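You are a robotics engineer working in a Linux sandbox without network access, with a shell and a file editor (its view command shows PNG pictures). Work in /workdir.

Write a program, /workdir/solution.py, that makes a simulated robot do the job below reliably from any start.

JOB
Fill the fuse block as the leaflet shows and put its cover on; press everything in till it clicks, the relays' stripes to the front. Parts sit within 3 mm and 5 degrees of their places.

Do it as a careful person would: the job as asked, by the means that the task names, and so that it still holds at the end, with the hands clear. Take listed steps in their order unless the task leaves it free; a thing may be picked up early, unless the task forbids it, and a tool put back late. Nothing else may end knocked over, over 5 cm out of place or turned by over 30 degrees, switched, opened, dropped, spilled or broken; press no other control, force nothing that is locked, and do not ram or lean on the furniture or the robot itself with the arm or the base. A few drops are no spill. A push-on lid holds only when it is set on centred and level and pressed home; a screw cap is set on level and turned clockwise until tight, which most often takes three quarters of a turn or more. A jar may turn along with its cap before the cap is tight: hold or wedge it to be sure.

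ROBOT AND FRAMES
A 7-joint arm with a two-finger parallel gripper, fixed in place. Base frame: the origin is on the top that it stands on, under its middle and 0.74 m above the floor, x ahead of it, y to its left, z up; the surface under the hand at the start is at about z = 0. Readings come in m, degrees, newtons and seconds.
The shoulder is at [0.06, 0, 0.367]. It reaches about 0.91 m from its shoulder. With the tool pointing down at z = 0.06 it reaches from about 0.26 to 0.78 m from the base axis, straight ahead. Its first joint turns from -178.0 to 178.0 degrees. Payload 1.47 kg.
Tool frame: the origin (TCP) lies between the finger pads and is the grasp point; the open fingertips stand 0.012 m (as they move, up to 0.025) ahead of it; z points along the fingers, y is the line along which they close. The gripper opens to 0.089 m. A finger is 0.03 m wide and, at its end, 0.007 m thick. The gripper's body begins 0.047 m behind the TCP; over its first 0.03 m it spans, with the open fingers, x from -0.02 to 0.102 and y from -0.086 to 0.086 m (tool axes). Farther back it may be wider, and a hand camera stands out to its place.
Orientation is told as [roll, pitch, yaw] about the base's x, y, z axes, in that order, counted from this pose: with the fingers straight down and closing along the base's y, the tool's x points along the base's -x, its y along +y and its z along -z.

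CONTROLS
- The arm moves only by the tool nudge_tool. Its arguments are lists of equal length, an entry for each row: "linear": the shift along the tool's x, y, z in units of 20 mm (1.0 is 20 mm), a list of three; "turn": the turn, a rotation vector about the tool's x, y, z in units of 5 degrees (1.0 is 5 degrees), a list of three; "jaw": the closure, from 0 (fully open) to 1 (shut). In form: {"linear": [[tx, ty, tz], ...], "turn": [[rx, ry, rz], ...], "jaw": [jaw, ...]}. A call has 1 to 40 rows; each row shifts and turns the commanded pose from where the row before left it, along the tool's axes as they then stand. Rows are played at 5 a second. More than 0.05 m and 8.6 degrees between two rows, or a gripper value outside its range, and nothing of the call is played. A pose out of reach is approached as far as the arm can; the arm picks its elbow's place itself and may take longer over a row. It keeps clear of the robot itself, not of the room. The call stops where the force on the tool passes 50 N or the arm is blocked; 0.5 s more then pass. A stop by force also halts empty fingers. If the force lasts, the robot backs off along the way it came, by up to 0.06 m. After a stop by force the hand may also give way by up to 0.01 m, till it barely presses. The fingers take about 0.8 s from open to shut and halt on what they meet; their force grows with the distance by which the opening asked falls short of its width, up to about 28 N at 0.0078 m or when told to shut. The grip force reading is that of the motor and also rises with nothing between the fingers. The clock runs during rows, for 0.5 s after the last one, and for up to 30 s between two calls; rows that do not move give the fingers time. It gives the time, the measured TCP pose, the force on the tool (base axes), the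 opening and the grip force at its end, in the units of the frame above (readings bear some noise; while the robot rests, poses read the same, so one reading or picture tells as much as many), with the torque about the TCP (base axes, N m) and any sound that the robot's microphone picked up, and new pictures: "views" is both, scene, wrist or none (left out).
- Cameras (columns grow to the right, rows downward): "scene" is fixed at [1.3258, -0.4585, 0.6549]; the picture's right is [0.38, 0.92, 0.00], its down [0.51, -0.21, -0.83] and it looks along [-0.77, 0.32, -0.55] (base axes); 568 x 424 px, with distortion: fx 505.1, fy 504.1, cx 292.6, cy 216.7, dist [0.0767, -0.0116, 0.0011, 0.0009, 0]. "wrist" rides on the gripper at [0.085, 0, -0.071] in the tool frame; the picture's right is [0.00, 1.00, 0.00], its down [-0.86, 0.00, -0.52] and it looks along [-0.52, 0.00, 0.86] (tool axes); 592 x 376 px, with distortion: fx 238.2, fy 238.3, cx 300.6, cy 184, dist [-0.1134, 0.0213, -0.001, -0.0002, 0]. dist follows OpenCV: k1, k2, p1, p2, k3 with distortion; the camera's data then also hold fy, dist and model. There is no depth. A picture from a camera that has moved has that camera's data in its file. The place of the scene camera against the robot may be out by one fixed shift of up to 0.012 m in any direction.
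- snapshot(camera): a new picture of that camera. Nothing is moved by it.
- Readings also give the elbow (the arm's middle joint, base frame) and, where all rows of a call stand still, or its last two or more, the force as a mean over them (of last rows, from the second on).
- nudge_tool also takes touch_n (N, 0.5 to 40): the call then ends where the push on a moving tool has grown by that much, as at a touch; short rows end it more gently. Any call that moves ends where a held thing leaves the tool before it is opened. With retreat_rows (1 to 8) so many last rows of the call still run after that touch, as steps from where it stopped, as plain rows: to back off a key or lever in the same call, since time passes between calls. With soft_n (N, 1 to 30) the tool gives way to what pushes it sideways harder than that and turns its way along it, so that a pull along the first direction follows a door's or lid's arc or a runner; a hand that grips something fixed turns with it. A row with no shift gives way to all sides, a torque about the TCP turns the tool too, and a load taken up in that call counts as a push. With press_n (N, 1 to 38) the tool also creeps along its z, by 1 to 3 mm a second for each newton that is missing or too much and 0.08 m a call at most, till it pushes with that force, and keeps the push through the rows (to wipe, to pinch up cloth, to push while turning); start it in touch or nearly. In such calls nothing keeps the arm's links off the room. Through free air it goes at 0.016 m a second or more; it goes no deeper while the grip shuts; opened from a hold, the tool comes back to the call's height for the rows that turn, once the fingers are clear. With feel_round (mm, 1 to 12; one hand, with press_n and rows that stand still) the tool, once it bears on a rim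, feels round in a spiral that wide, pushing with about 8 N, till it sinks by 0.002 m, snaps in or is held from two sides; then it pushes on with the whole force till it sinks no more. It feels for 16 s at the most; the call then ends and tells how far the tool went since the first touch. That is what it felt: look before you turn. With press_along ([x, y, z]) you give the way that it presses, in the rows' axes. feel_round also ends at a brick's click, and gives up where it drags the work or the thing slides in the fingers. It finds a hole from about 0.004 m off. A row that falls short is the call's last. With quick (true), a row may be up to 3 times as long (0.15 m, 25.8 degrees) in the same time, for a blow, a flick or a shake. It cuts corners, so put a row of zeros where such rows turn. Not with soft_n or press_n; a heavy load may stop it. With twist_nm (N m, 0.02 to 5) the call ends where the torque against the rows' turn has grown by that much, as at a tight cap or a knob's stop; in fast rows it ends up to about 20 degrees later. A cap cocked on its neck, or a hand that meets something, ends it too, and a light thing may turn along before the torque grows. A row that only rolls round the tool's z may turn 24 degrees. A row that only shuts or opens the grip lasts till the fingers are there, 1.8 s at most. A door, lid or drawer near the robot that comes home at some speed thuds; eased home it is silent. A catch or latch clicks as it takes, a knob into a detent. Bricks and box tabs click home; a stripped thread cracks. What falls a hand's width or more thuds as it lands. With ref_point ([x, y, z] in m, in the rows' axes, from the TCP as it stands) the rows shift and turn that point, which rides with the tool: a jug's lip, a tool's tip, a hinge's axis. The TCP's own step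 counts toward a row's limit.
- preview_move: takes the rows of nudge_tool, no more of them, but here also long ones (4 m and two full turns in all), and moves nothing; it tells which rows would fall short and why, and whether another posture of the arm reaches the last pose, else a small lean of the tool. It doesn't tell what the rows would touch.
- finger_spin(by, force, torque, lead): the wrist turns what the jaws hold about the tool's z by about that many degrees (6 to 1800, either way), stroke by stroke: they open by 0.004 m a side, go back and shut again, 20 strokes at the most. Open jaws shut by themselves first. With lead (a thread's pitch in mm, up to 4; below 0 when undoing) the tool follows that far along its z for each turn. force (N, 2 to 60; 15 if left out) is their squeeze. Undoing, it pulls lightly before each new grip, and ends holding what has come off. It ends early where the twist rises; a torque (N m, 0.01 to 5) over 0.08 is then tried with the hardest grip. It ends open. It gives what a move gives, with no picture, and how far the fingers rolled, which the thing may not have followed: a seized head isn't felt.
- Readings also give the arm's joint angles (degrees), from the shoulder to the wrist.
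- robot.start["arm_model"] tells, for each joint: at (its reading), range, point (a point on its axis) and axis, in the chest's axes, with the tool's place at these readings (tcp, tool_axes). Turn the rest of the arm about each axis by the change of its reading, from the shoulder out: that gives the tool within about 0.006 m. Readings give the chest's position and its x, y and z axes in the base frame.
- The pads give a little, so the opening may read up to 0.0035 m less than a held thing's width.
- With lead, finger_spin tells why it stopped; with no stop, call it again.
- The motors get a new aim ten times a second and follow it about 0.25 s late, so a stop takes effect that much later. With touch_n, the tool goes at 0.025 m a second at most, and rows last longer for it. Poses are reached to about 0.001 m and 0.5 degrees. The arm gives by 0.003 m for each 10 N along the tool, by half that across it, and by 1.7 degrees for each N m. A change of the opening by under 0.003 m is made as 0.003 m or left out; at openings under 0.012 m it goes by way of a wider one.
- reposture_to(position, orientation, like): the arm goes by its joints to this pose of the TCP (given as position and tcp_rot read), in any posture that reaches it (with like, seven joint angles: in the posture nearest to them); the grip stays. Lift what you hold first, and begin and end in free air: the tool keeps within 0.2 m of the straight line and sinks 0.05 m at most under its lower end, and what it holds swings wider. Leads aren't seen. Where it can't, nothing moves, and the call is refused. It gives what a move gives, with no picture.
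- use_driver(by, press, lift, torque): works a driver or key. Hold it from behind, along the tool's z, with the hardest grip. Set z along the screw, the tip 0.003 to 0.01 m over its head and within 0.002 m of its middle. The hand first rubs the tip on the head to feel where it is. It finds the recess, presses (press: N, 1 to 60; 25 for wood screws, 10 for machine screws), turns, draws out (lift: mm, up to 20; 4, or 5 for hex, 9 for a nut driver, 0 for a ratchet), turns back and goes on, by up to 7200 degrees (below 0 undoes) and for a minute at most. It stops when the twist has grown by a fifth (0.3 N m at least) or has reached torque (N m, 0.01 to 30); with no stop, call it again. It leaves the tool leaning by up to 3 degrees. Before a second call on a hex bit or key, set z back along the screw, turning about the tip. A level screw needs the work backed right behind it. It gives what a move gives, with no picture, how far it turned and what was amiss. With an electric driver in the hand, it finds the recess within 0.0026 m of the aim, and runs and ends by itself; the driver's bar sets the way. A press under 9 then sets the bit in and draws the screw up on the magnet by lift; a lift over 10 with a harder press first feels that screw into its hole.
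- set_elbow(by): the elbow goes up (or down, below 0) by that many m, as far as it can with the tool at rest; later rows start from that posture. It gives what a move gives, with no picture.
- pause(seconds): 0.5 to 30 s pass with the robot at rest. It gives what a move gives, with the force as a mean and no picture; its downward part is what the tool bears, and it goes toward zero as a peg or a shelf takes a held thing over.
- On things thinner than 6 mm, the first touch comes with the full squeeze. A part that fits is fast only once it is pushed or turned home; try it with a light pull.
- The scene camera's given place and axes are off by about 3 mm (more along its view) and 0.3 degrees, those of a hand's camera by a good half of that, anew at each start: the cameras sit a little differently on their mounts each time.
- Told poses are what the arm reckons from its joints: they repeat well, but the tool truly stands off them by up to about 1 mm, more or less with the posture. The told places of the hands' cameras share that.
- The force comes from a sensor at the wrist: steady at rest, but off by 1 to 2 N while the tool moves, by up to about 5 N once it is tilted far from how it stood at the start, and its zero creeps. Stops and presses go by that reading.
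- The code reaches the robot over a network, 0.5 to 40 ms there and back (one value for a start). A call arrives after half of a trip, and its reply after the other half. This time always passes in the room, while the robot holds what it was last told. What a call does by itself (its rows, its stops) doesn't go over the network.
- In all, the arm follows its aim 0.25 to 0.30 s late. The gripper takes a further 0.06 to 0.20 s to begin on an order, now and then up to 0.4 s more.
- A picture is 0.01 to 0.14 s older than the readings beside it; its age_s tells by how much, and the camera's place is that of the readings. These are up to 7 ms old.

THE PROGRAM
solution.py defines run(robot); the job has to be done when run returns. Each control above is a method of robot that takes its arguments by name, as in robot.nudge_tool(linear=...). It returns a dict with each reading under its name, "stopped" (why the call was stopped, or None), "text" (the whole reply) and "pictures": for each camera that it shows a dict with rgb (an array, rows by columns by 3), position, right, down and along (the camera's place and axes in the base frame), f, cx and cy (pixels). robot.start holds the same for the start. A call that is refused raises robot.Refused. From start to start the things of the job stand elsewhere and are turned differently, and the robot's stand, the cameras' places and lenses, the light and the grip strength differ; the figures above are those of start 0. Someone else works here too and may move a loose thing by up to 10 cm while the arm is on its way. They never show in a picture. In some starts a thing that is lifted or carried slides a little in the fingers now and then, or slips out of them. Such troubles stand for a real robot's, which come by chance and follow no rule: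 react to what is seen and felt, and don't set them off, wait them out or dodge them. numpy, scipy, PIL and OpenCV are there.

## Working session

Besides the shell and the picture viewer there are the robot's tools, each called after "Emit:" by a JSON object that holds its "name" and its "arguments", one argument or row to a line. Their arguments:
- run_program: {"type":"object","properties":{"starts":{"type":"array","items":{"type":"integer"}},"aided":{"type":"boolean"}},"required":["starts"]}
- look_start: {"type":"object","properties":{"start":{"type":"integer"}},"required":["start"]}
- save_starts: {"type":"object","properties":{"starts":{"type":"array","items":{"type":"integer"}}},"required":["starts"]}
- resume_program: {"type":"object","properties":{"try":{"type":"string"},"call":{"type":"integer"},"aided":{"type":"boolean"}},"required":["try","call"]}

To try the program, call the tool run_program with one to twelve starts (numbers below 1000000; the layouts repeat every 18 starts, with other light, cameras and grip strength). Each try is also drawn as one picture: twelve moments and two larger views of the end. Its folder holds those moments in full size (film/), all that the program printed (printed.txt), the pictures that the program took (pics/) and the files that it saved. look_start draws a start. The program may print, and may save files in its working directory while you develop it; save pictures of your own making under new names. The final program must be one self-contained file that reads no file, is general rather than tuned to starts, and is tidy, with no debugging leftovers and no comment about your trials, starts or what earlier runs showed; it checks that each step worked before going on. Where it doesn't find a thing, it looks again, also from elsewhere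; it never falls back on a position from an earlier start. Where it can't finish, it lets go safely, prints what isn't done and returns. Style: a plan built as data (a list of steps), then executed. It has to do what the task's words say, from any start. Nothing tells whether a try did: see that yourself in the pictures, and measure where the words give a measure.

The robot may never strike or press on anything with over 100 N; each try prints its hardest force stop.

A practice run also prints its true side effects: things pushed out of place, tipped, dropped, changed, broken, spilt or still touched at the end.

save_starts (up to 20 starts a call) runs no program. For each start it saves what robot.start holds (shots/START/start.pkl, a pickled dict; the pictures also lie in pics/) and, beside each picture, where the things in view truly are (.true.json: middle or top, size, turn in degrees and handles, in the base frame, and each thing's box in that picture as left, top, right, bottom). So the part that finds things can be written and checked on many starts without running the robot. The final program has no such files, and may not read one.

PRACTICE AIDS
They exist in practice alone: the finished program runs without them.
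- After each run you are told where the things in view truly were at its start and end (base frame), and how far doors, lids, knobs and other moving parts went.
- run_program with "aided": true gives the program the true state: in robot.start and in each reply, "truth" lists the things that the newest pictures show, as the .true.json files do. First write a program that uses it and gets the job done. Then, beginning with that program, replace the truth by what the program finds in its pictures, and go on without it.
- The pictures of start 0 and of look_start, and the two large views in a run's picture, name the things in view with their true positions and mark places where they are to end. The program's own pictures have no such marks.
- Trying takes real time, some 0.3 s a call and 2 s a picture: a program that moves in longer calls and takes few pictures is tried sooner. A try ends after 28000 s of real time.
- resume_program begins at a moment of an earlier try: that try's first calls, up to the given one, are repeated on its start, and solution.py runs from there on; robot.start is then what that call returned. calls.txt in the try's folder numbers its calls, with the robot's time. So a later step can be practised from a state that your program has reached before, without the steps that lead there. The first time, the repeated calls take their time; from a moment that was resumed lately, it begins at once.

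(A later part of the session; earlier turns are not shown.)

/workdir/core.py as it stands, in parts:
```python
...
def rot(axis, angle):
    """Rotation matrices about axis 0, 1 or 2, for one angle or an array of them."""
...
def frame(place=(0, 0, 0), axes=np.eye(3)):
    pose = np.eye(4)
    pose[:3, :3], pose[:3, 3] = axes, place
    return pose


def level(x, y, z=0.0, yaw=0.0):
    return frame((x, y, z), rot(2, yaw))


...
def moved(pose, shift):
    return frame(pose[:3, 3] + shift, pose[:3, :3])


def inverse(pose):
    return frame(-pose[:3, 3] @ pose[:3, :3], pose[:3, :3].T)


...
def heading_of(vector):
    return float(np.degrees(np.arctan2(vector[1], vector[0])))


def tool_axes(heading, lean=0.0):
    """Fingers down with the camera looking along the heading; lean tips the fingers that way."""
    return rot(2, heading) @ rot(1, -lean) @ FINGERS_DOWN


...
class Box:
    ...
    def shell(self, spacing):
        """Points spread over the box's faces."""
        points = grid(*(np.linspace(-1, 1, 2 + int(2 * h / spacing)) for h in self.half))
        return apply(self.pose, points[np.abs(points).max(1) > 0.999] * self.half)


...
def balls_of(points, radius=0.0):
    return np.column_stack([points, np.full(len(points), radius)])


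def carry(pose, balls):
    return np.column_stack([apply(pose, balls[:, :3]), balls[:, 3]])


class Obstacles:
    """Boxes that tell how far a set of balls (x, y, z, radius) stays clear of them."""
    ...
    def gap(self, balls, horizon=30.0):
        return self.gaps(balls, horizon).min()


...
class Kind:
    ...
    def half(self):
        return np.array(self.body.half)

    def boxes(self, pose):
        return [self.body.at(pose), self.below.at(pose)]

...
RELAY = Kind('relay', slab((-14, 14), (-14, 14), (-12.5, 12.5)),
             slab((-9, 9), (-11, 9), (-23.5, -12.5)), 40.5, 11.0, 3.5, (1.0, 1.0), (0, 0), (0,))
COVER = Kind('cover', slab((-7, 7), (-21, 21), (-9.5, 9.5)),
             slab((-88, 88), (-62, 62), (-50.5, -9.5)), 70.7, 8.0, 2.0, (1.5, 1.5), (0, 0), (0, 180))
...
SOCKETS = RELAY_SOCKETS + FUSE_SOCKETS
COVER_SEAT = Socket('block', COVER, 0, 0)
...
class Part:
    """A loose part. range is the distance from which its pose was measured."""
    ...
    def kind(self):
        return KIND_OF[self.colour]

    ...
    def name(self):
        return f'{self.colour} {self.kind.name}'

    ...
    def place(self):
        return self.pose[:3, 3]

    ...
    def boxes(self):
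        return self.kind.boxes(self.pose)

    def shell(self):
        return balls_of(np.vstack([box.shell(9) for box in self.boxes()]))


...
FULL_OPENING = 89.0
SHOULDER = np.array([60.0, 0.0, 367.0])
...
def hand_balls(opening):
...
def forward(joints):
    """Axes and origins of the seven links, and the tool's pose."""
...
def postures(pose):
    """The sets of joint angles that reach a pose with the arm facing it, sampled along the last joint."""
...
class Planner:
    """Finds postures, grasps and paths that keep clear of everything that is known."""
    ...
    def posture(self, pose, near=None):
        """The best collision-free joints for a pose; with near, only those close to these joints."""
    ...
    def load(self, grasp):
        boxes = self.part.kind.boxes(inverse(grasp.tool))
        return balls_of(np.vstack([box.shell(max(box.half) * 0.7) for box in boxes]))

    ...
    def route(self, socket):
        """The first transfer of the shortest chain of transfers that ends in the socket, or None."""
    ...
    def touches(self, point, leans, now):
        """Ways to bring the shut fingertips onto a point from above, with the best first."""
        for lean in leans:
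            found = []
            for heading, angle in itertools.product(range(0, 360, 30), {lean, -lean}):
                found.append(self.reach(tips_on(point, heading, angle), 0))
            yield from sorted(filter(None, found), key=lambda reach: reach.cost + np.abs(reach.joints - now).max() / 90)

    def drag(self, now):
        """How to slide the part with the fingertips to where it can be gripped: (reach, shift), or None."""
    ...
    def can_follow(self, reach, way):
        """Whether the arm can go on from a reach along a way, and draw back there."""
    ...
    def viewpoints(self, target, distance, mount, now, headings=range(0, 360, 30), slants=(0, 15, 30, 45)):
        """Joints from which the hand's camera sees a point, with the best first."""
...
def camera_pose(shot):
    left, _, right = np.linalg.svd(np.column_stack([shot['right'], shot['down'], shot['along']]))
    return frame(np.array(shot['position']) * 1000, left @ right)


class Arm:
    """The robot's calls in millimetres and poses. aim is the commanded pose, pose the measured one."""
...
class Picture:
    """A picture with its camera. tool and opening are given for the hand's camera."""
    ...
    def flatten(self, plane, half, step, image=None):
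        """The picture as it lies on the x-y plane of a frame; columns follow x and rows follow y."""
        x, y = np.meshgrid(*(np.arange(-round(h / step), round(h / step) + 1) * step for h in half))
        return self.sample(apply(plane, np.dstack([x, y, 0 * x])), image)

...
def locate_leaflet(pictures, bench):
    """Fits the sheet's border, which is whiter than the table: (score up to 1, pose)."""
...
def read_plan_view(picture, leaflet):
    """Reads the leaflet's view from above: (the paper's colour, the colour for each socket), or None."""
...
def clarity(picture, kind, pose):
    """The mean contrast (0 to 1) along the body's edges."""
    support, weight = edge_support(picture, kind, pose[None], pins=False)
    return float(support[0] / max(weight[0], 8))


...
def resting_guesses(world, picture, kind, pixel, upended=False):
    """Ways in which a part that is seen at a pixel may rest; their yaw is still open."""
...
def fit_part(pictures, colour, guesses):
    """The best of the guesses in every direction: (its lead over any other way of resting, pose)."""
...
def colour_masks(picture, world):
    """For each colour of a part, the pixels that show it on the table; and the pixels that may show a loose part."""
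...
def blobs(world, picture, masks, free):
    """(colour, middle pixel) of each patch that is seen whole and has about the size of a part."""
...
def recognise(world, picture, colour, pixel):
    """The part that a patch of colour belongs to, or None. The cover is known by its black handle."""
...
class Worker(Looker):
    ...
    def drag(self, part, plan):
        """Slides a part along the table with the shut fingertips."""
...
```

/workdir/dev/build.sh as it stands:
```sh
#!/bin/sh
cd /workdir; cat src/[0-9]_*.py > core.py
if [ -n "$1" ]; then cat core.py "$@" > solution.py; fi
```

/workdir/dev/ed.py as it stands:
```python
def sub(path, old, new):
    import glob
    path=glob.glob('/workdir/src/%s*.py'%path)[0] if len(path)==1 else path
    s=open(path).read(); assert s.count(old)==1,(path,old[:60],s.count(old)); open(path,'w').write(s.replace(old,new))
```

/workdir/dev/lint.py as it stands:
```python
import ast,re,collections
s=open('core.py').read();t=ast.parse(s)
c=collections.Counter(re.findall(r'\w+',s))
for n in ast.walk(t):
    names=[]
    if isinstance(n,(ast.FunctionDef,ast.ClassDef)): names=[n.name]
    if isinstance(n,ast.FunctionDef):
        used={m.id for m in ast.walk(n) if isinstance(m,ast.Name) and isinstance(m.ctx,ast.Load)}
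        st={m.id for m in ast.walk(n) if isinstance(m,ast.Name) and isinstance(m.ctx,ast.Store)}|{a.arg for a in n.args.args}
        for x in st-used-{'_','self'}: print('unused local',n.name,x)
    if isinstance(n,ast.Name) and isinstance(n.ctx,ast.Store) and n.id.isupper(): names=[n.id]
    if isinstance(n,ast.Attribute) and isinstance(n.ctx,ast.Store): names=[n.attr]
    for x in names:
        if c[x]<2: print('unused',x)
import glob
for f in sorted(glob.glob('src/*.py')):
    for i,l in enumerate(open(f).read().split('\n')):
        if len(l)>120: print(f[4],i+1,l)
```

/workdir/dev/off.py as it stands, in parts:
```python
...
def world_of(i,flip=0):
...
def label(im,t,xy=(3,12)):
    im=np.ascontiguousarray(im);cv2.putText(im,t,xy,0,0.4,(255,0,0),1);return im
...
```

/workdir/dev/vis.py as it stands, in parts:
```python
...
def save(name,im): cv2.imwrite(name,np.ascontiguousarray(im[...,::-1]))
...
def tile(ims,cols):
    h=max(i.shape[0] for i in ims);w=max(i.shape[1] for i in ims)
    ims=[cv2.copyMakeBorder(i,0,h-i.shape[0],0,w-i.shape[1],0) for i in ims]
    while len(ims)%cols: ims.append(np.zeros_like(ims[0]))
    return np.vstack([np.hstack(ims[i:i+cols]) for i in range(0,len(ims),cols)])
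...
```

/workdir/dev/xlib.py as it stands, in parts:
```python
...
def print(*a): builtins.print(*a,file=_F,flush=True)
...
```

View /workdir/v/a.png

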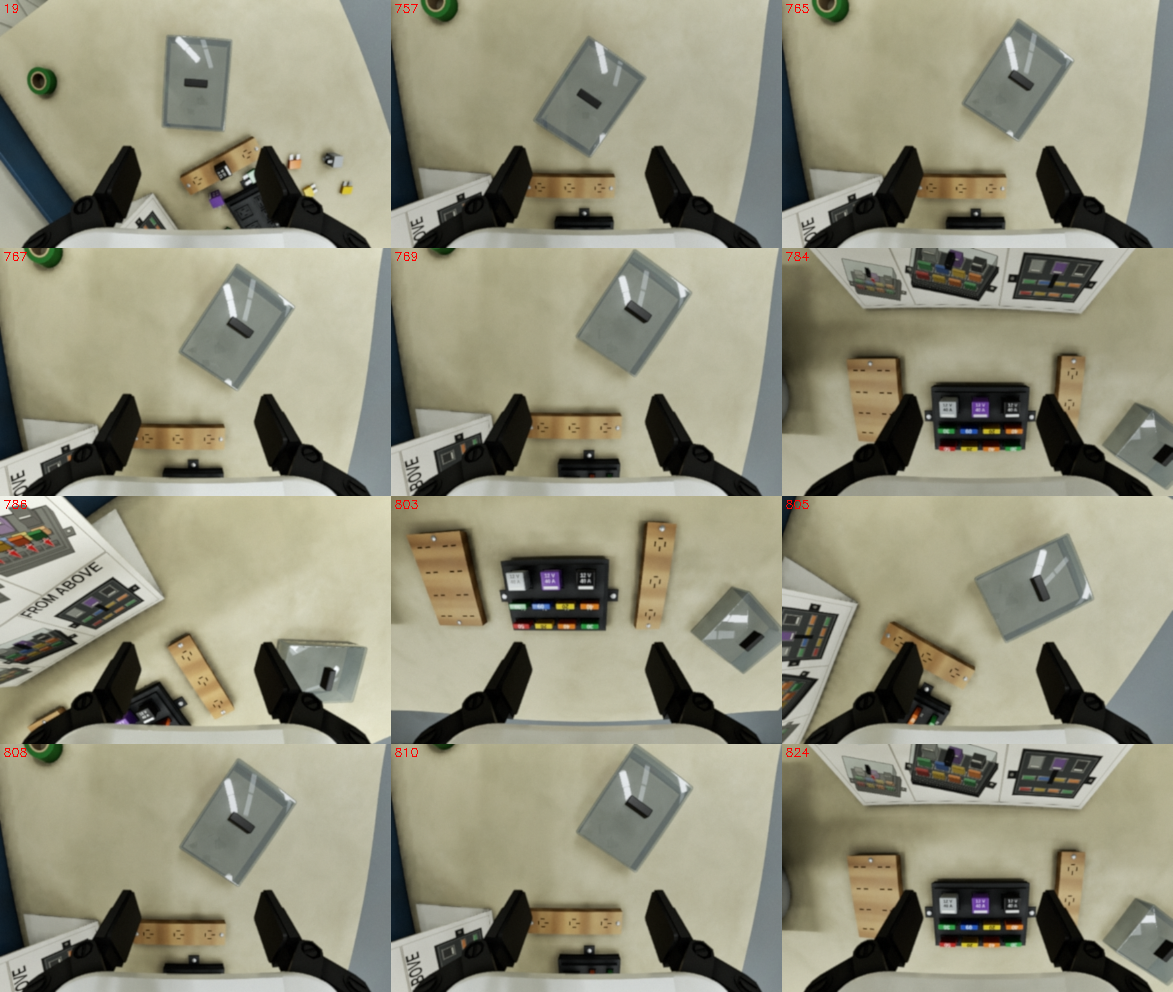

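```bash
cd /workdir && cat > dev/cl.py <<'E'
# pictures of clean runs (no hook)
from off import *
S = pickle.load(open('shots/0/start.pkl', 'rb'))
class _R: start = S
MOUNT = Arm(_R).mount
def pic(run, n, opening=89.0):
    f = 'runs/%s/pics/%03d_wrist' % (run, n)
    sh = json.load(open(f + '.json')); sh['rgb'] = cv2.imread(f + '.png')[..., ::-1]
    pose = camera_pose(sh)
    return Picture(sh, pose, pose @ inverse(MOUNT), opening)
def numbers(run): return sorted(int(f.split('/')[-1].split('_')[0]) for f in glob.glob('runs/%s/pics/*_wrist.png' % run))
def world(run):
    w = world_of(int(run.split('start')[1]) % 18); w.parts = []
    ps = [pic(run, n) for n in numbers(run)[1:9]]
    w.leaflet = locate_leaflet(ps, w.bench)[1]
    w.white = next(r for r in (read_plan_view(p, w.leaflet) for p in ps[::-1]) if r)[0]
    return w
E
cat > dev/c2.py <<'E'
from cl import *
run = '035_start74'; w = world(run); print(w.bench[:3, 3], w.white)
for n in (19, 757, 765, 767, 769, 786, 805, 808):
    p = pic(run, n); masks, free = colour_masks(p, w)
    for colour, pixel in blobs(w, p, masks, free):
        if colour not in ('black', 'grey'): continue
        pose = fit_part([p], 'clear', resting_guesses(w, p, COVER, pixel))[1]
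        s = recognise(w, p, colour, pixel)
        print(n, colour, pixel, pose[:3, 3], round(heading_of(pose[:, 0])), 'clarity %.2f' % clarity(p, COVER, pose), s and (s.colour, s.place))
cover = Part('clear', level(937, -126, 50.5, 146)); w.parts = [cover]
now = postures(level(0, 0) @ pic(run, 765).tool)[0]
for slants in ((0, 15, 30, 45),):
    print([ (forward(j)[1] @ MOUNT)[:3, 3] for j in itertools.islice(Planner(w).viewpoints(cover.place, 260, MOUNT, now, slants=slants), 5)])
P = Planner(w, cover); print(P.route(COVER_SEAT)); r = P.drag(now); print(r and (r[0].pose[:3, 3], r[1]))
E
python dev/c2.py; sed -n '735,760p' runs/035_start74/calls.txt | tr '\n' ';'
```

```text
[550. -50.   0.] [1. 1. 1.]
19 black [296.4 125.9] [907.7 -59.8  50.5] 146 clarity 0.65 ('clear', array([907.7, -59.8,  50.5]))
19 grey [509.6 244.1] [ 639.  -227.9   50.5] -6 clarity 0.32 ('grey', array([ 602.5, -256.7,   14. ]))
19 grey [339.6 260.6] [740.1 -26.2  50.5] 44 clarity 0.46 ('grey', array([725. , -20. ,  30.5]))
757 black [299.5 149.5] [907.4 -58.9  50.5] 146 clarity 0.60 ('clear', array([907.4, -58.9,  50.5]))
765 black [359.8 126. ] [ 937.2 -123.    50.5] 147 clarity 0.62 ('clear', array([ 937.2, -123. ,   50.5]))
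765 grey [294.4 153.8] [895.5 -56.9  50.5] 151 clarity 0.24 ('grey', array([904.8, -52. ,  23.5]))
767 black [360.6 124.5] [ 938.4 -124.1   50.5] 146 clarity 0.62 ('clear', array([ 938.4, -124.1,   50.5]))
767 grey [343.5  75.4] [ 978.3 -108.3   50.5] 107 clarity 0.33 None
767 grey [294.1 156.3] [895.7 -56.9  50.5] 150 clarity 0.24 ('grey', array([905. , -52.3,  23.5]))
769 black [370.9 101.1] [ 937.3 -123.7   50.5] 147 clarity 0.64 ('clear', array([ 937.3, -123.7,   50.5]))
769 grey [345.6  61.8] [964.4 -95.4  50.5] 128 clarity 0.36 None
769 grey [304.3 128.1] [908.1 -47.9  50.5] 73 clarity 0.22 None
786 black [494.7 268.4] [ 932.1 -117.8   50.5] 145 clarity 0.61 ('clear', array([ 932.1, -117.8,   50.5]))
786 grey [457.9 232.6] [912.2 -39.4  50.5] 55 clarity 0.30 None
786 grey [533.  251.3] [ 999.8 -105.5   50.5] 173 clarity 0.24 ('grey', array([1019.4, -133.4,   23.5]))
805 black [385.9 141.8] [ 936.3 -123.1   50.5] 147 clarity 0.64 ('clear', array([ 936.3, -123.1,   50.5]))
808 black [363.2 123.9] [ 938.  -124.6   50.5] 146 clarity 0.61 ('clear', array([ 938. , -124.6,   50.5]))
808 grey [344.2  74.1] [ 972.9 -109.8   50.5] 101 clarity 0.34 None
808 grey [292.6 151.8] [895.9 -56.8  50.5] 151 clarity 0.25 ('grey', array([904.2, -48. ,  23.5]))
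[]
None
(array([ 888.7, -148.5,   68.4]), array([-86.6, -50. ,   0. ]))
735 1219.7 s reposture_to;736 1219.7 s snapshot;737 1221.8 s nudge_tool;738 1223.4 s reposture_to;739 1223.4 s snapshot;740 1225.1 s reposture_to;741 1225.1 s snapshot;742 1227.7 s reposture_to;743 1227.7 s snapshot;744 1230.2 s reposture_to;745 1230.2 s snapshot;746 1232.0 s reposture_to;747 1232.0 s snapshot;748 1234.2 s reposture_to;749 1234.2 s snapshot;750 1237.0 s reposture_to;751 1237.0 s snapshot;752 1239.4 s reposture_to;753 1239.4 s snapshot;754 1241.1 s reposture_to;755 1241.2 s snapshot;756 1243.3 s reposture_to;757 1243.3 s snapshot;758 1245.9 s reposture_to;759 1245.9 s snapshot;760 1249.2 s reposture_to;
```

```bash
cd /workdir && cat > dev/c3.py <<'E'
from cl import *
w = world_of(2); cover = Part('clear', level(937, -126, 50.5, 146)); w.parts = [cover]
P = Planner(w); target = cover.place; hand = hand_balls(89)
for heading, slant in itertools.product((0, 330, 90, 180), (0, 15, 30, 45)):
    axes = tool_axes(heading, slant - 23); sight = tool_axes(heading, slant)[:, 2]
    pose = frame(target - sight * 260 - axes @ MOUNT[:3, 3], axes)
    line = balls_of(np.linspace(target - 45 * sight, (pose @ MOUNT)[:3, 3], 12))
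    print(heading, slant, pose[:3, 3], P.everything.gap(carry(pose, hand)), P.things.gap(line), len(postures(pose)), P.posture(pose))
E
python dev/c3.py
```

```text
0 0 [ 987.6 -125.8  212.3] 30.0 30.0 0 None
0 15 [ 944.  -125.8  219.9] 30.0 30.0 0 None
0 30 [ 899.9 -125.8  215.9] 30.0 30.0 0 None
0 45 [ 858.3 -125.8  200.7] 30.0 29.55927762433789 0 None
330 0 [ 980.9 -151.1  212.3] 30.0 30.0 0 None
330 15 [ 943.1 -129.3  219.9] 30.0 30.0 0 None
330 30 [ 904.9 -107.3  215.9] 30.0 30.0 0 None
330 45 [868.9 -86.5 200.7] 30.0 30.0 0 None
90 0 [936.8 -75.4 212.3] 30.0 30.0 0 None
90 15 [ 936.8 -119.   219.9] 30.0 30.0 0 None
90 30 [ 936.8 -163.1  215.9] 30.0 29.995086617854884 0 None
90 45 [ 936.8 -204.7  200.7] 30.0 25.369544415582677 0 None
180 0 [ 886.4 -126.2  212.3] 30.0 30.0 0 None
180 15 [ 930.  -126.2  219.9] 30.0 30.0 0 None
180 30 [ 974.1 -126.2  215.9] 30.0 30.0 0 None
180 45 [1015.7 -126.2  200.7] 30.0 29.55927762433789 0 None
```

```bash
cd /workdir && cat > dev/c4.py <<'E'
from cl import *
w = world_of(2); w.parts = []; P = Planner(w); now = np.array([0, 10, 0, 100, 0, 60, 0.])
for dist, z in ((190, 5), (190, 30), (260, 50), (300, 0), (340, 0)):
    print(dist, z, [(r, len(list(P.viewpoints(SHOULDER * (1, 0, 0) + rot(2, -15) @ (r, 0, z), dist, MOUNT, now)))) for r in range(700, 901, 20)])
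for i in range(18):
    w = world_of(i)
    print(i, ' '.join('%s%.0f' % (p.kind.name[0], np.linalg.norm((p.place - SHOULDER)[:2])) for p in w.parts if np.linalg.norm((p.place - SHOULDER)[:2]) > 640))
E
python dev/c4.py
```

```text
190 5 [(700, 28), (720, 24), (740, 20), (760, 12), (780, 8), (800, 6), (820, 4), (840, 2), (860, 0), (880, 0), (900, 0)]
190 30 [(700, 28), (720, 24), (740, 20), (760, 12), (780, 8), (800, 8), (820, 4), (840, 2), (860, 0), (880, 0), (900, 0)]
260 50 [(700, 26), (720, 24), (740, 20), (760, 12), (780, 10), (800, 8), (820, 6), (840, 4), (860, 2), (880, 2), (900, 0)]
300 0 [(700, 26), (720, 24), (740, 18), (760, 12), (780, 10), (800, 10), (820, 6), (840, 6), (860, 2), (880, 2), (900, 2)]
340 0 [(700, 26), (720, 22), (740, 14), (760, 12), (780, 12), (800, 10), (820, 6), (840, 6), (860, 4), (880, 2), (900, 2)]
0 r698 c815
1 
2 r665 c848
3 c788
4 r718 r640 r653 c797
5 c778
6 f698 f702
7 c764
8 r641 c834
9 c773
10 f683
11 f708 f725 f646
12 r686 r663 c781
13 r646 r733 r669 c848
14 f674
15 c780
16 r678 r665 r669 c834
17 f651 f646
```

```bash
cd /workdir/dev && PYTHONPATH=.:$PYTHONPATH python - <<'E'
from ed import sub
sub('3', """        \"\"\"Joints from which the hand's camera sees a point, with the best first.\"\"\"
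        found, hand = [], hand_balls(FULL_OPENING)
""", """        \"\"\"Joints from which the hand's camera sees a point, with the best first. A far point is seen off centre.\"\"\"
        found, hand, outward = [], hand_balls(FULL_OPENING), (target - SHOULDER) * (1, 1, 0)
        target = target - outward * (1 - FARTHEST_VIEW / max(np.linalg.norm(outward), FARTHEST_VIEW))
""")
sub('3', """EASY_RADIUS = 430.0
""", """EASY_RADIUS = 430.0
FARTHEST_VIEW = 830.0
""")
E
cd /workdir && dev/build.sh && cat > dev/c5.py <<'E'
from cl import *
now = np.array([0, 10, 0, 100, 0, 60, 0.])
for i in map(int, sys.argv[1:]):
    out = []
    for d, a in [(100, a) for a in range(0, 360, 30)] + [(60, 0), (80, 0)]:
        w = world_of(i); cover = [p for p in w.parts if p.kind is COVER][0]; w.parts = [cover]
        cover.pose = moved(cover.pose, rot(2, heading_of(cover.place - SHOULDER) + a) @ (d, 0, 0))
        if Obstacles(w.boxes(without=cover)).gap(cover.shell()) < 2: out.append('-'); continue
        v = next(Planner(w).viewpoints(cover.place, 260, MOUNT, now), None) is not None
        P = Planner(w, cover); r = 'R' if P.route(COVER_SEAT) else 'D' if P.drag(now) else 'X'
        out.append('%s%s%.0f' % ('' if v else 'NOVIEW', r, np.linalg.norm((cover.place - SHOULDER)[:2])))
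    print(i, ' '.join(out), flush=True)
E
(timeout 560 python dev/c5.py 2 13 8 16 0 4 3 5 7 > /tmp/a.txt &  timeout 560 python dev/c5.py 1 6 9 10 11 12 14 15 17 > /tmp/b.txt; wait); cat /tmp/a.txt /tmp/b.txt
```

```text
2 X948 X936 D902 D854 R803 - - - R803 D854 D902 X936 D908 X928
13 X948 X936 D902 D854 R802 - - - R802 D854 D902 X936 D908 X928
8 X934 X922 D888 D840 R788 - - R749 R788 D840 D888 X922 D894 X914
16 X934 X922 D889 D840 - - - - R789 D840 D889 X922 D894 X914
0 X915 D903 D869 R821 R770 - R715 R730 R770 R821 D869 D903 D875 D895
4 D897 D885 D852 R803 R752 - - - - D803 D852 D885 D857 D877
3 D888 D876 D843 R795 R744 - - - R744 R795 D843 D876 D848 D868
5 D878 D866 D833 R785 - - - - - R785 D833 D866 D838 D858
7 D864 D852 D819 R771 R719 - - R679 R719 R771 D819 D852 D824 D844
1 R297 R288 - - - - - - D171 D221 R262 R288 R257 R277
6 R371 R361 - - - D191 - - D237 D289 R332 R361 R331 R351
9 D873 D861 D827 - - - - - R728 R779 D827 D861 D833 D853
10 R380 R370 - R297 R246 D200 D180 D200 D246 R297 R341 R370 R340 R360
11 R293 R284 R258 R217 D167 D118 - D118 D167 R217 R258 R284 R253 R273
12 D881 D869 D836 R787 - - - R696 R736 R787 D836 D869 D841 D861
14 R297 R288 - - - - - - D170 R221 R261 R288 R257 R277
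15 D880 D868 D834 R786 R735 - - - R735 R786 D834 D868 D840 D860
17 R411 R401 R372 R327 R275 R230 R211 D230 R275 R327 R372 R401 R371 R391
```

```bash
cd /workdir/dev && PYTHONPATH=.:$PYTHONPATH python - <<'E'
from ed import sub
sub('3', """            point = part.place + Z * top + way / np.linalg.norm(way) * 45 * (part.kind is COVER)
            for reach in self.touches(point, (0, 20, 35, 50, 65), now):
                if self.can_follow(reach, way):
                    return reach, way
""", """            ahead = way / np.linalg.norm(way)
            near_rim = 1 / (np.abs(ahead @ part.pose[:3, :2]) / np.subtract(COVER.below.half[:2], 10)).max()
            for offset in (45, near_rim) if part.kind is COVER else (0,):
                for reach in self.touches(part.place + Z * top + ahead * offset, (0, 20, 35, 50, 65), now):
                    if self.can_follow(reach, way):
                        return reach, way
""")
E
cd /workdir && dev/build.sh; (timeout 560 python dev/c5.py 2 13 0 > /tmp/a.txt &  timeout 560 python dev/c5.py 8 16 > /tmp/b.txt; wait); cat /tmp/a.txt /tmp/b.txt
```

```text
2 D948 X936 D902 D854 R803 - - - R803 D854 D902 X936 D908 D928
13 X948 D936 D902 D854 R802 - - - R802 D854 D902 D936 D908 D928
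0 D915 D903 D869 R821 R770 - R715 R730 R770 R821 D869 D903 D875 D895
8 D934 D922 D888 D840 R788 - - R749 R788 D840 D888 D922 D894 D914
16 X934 X922 D889 D840 - - - - R789 D840 D889 D922 D894 D914
```

```bash
cd /workdir && cat > dev/c6.py <<'E'
from cl import *
now = np.array([0, 10, 0, 100, 0, 60, 0.])
for i in map(int, sys.argv[1:]):
    out = []
    for d, a in [(100, a) for a in (0, 40, -40)] + [(50, 0)]:
        w = world_of(i); part = max((p for p in w.parts if p.kind is not COVER and p.place[2] < 20), key=lambda p: np.linalg.norm((p.place - SHOULDER)[:2]))
        part.pose = moved(part.pose, rot(2, heading_of(part.place - SHOULDER) + a) @ (d, 0, 0))
        if Obstacles(w.boxes(without=part)).gap(part.shell()) < 2: out.append('-'); continue
        v = next(Planner(w).viewpoints(part.place, 190, MOUNT, now), None) is not None
        t0 = time.time()
        P = Planner(w, part); r = 'R' if P.route(SOCKETS[0 if part.kind is RELAY else 3]) else 'D' if P.drag(now) else 'X'
        out.append('%s%s%.0f(%.0fs)' % ('' if v else 'NOVIEW', r, np.linalg.norm((part.place - SHOULDER)[:2]), time.time() - t0))
    print(i, part.kind.name, ' '.join(out), flush=True)
E
(timeout 560 python dev/c6.py 13 11 4 6 > /tmp/a.txt &  timeout 560 python dev/c6.py 0 10 12 14 17 > /tmp/b.txt; wait); cat /tmp/a.txt /tmp/b.txt; python dev/lint.py; awk 'length>120' core.py
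```

```text
13 relay R833(1s) - - R783(1s)
11 fuse R825(0s) R804(0s) NOVIEWX804(7s) R775(0s)
4 relay R818(1s) R797(1s) R797(1s) R768(0s)
6 fuse R802(0s) R781(0s) R781(0s) R752(0s)
0 relay D798(0s) - R777(0s) -
10 fuse R783(0s) R762(0s) R762(0s) R733(0s)
12 fuse R711(0s) - - -
14 fuse R774(0s) R754(0s) R754(0s) R724(0s)
17 fuse R751(0s) R730(0s) R730(0s) R701(0s)
unused run
```

```bash
cd /workdir && dev/build.sh && cp core.py solution.py && python -c "import solution"
cat > dev/fin2.py <<'E'
# final top views of clean runs
from cl import *
ims = []
for d in sorted(glob.glob('runs/%s_*' % sys.argv[1]), key=lambda d: int(d.split('start')[1])):
    run = d[5:]; p = pic(run, numbers(run)[-1]); b = world_of(int(d.split('start')[1]) % 18).bench
    im = np.nan_to_num(p.flatten(b @ level(0, 0, 51), (105, 75), 0.7))[::-1]; im = 255 * (im / max(im.max(), 1)) ** 0.8
    ims.append(label(u8(im), run))
vis.save('v/a.png', vis.tile(ims, 4))
E
python dev/fin2.py 035
```

```text
(no output)
```

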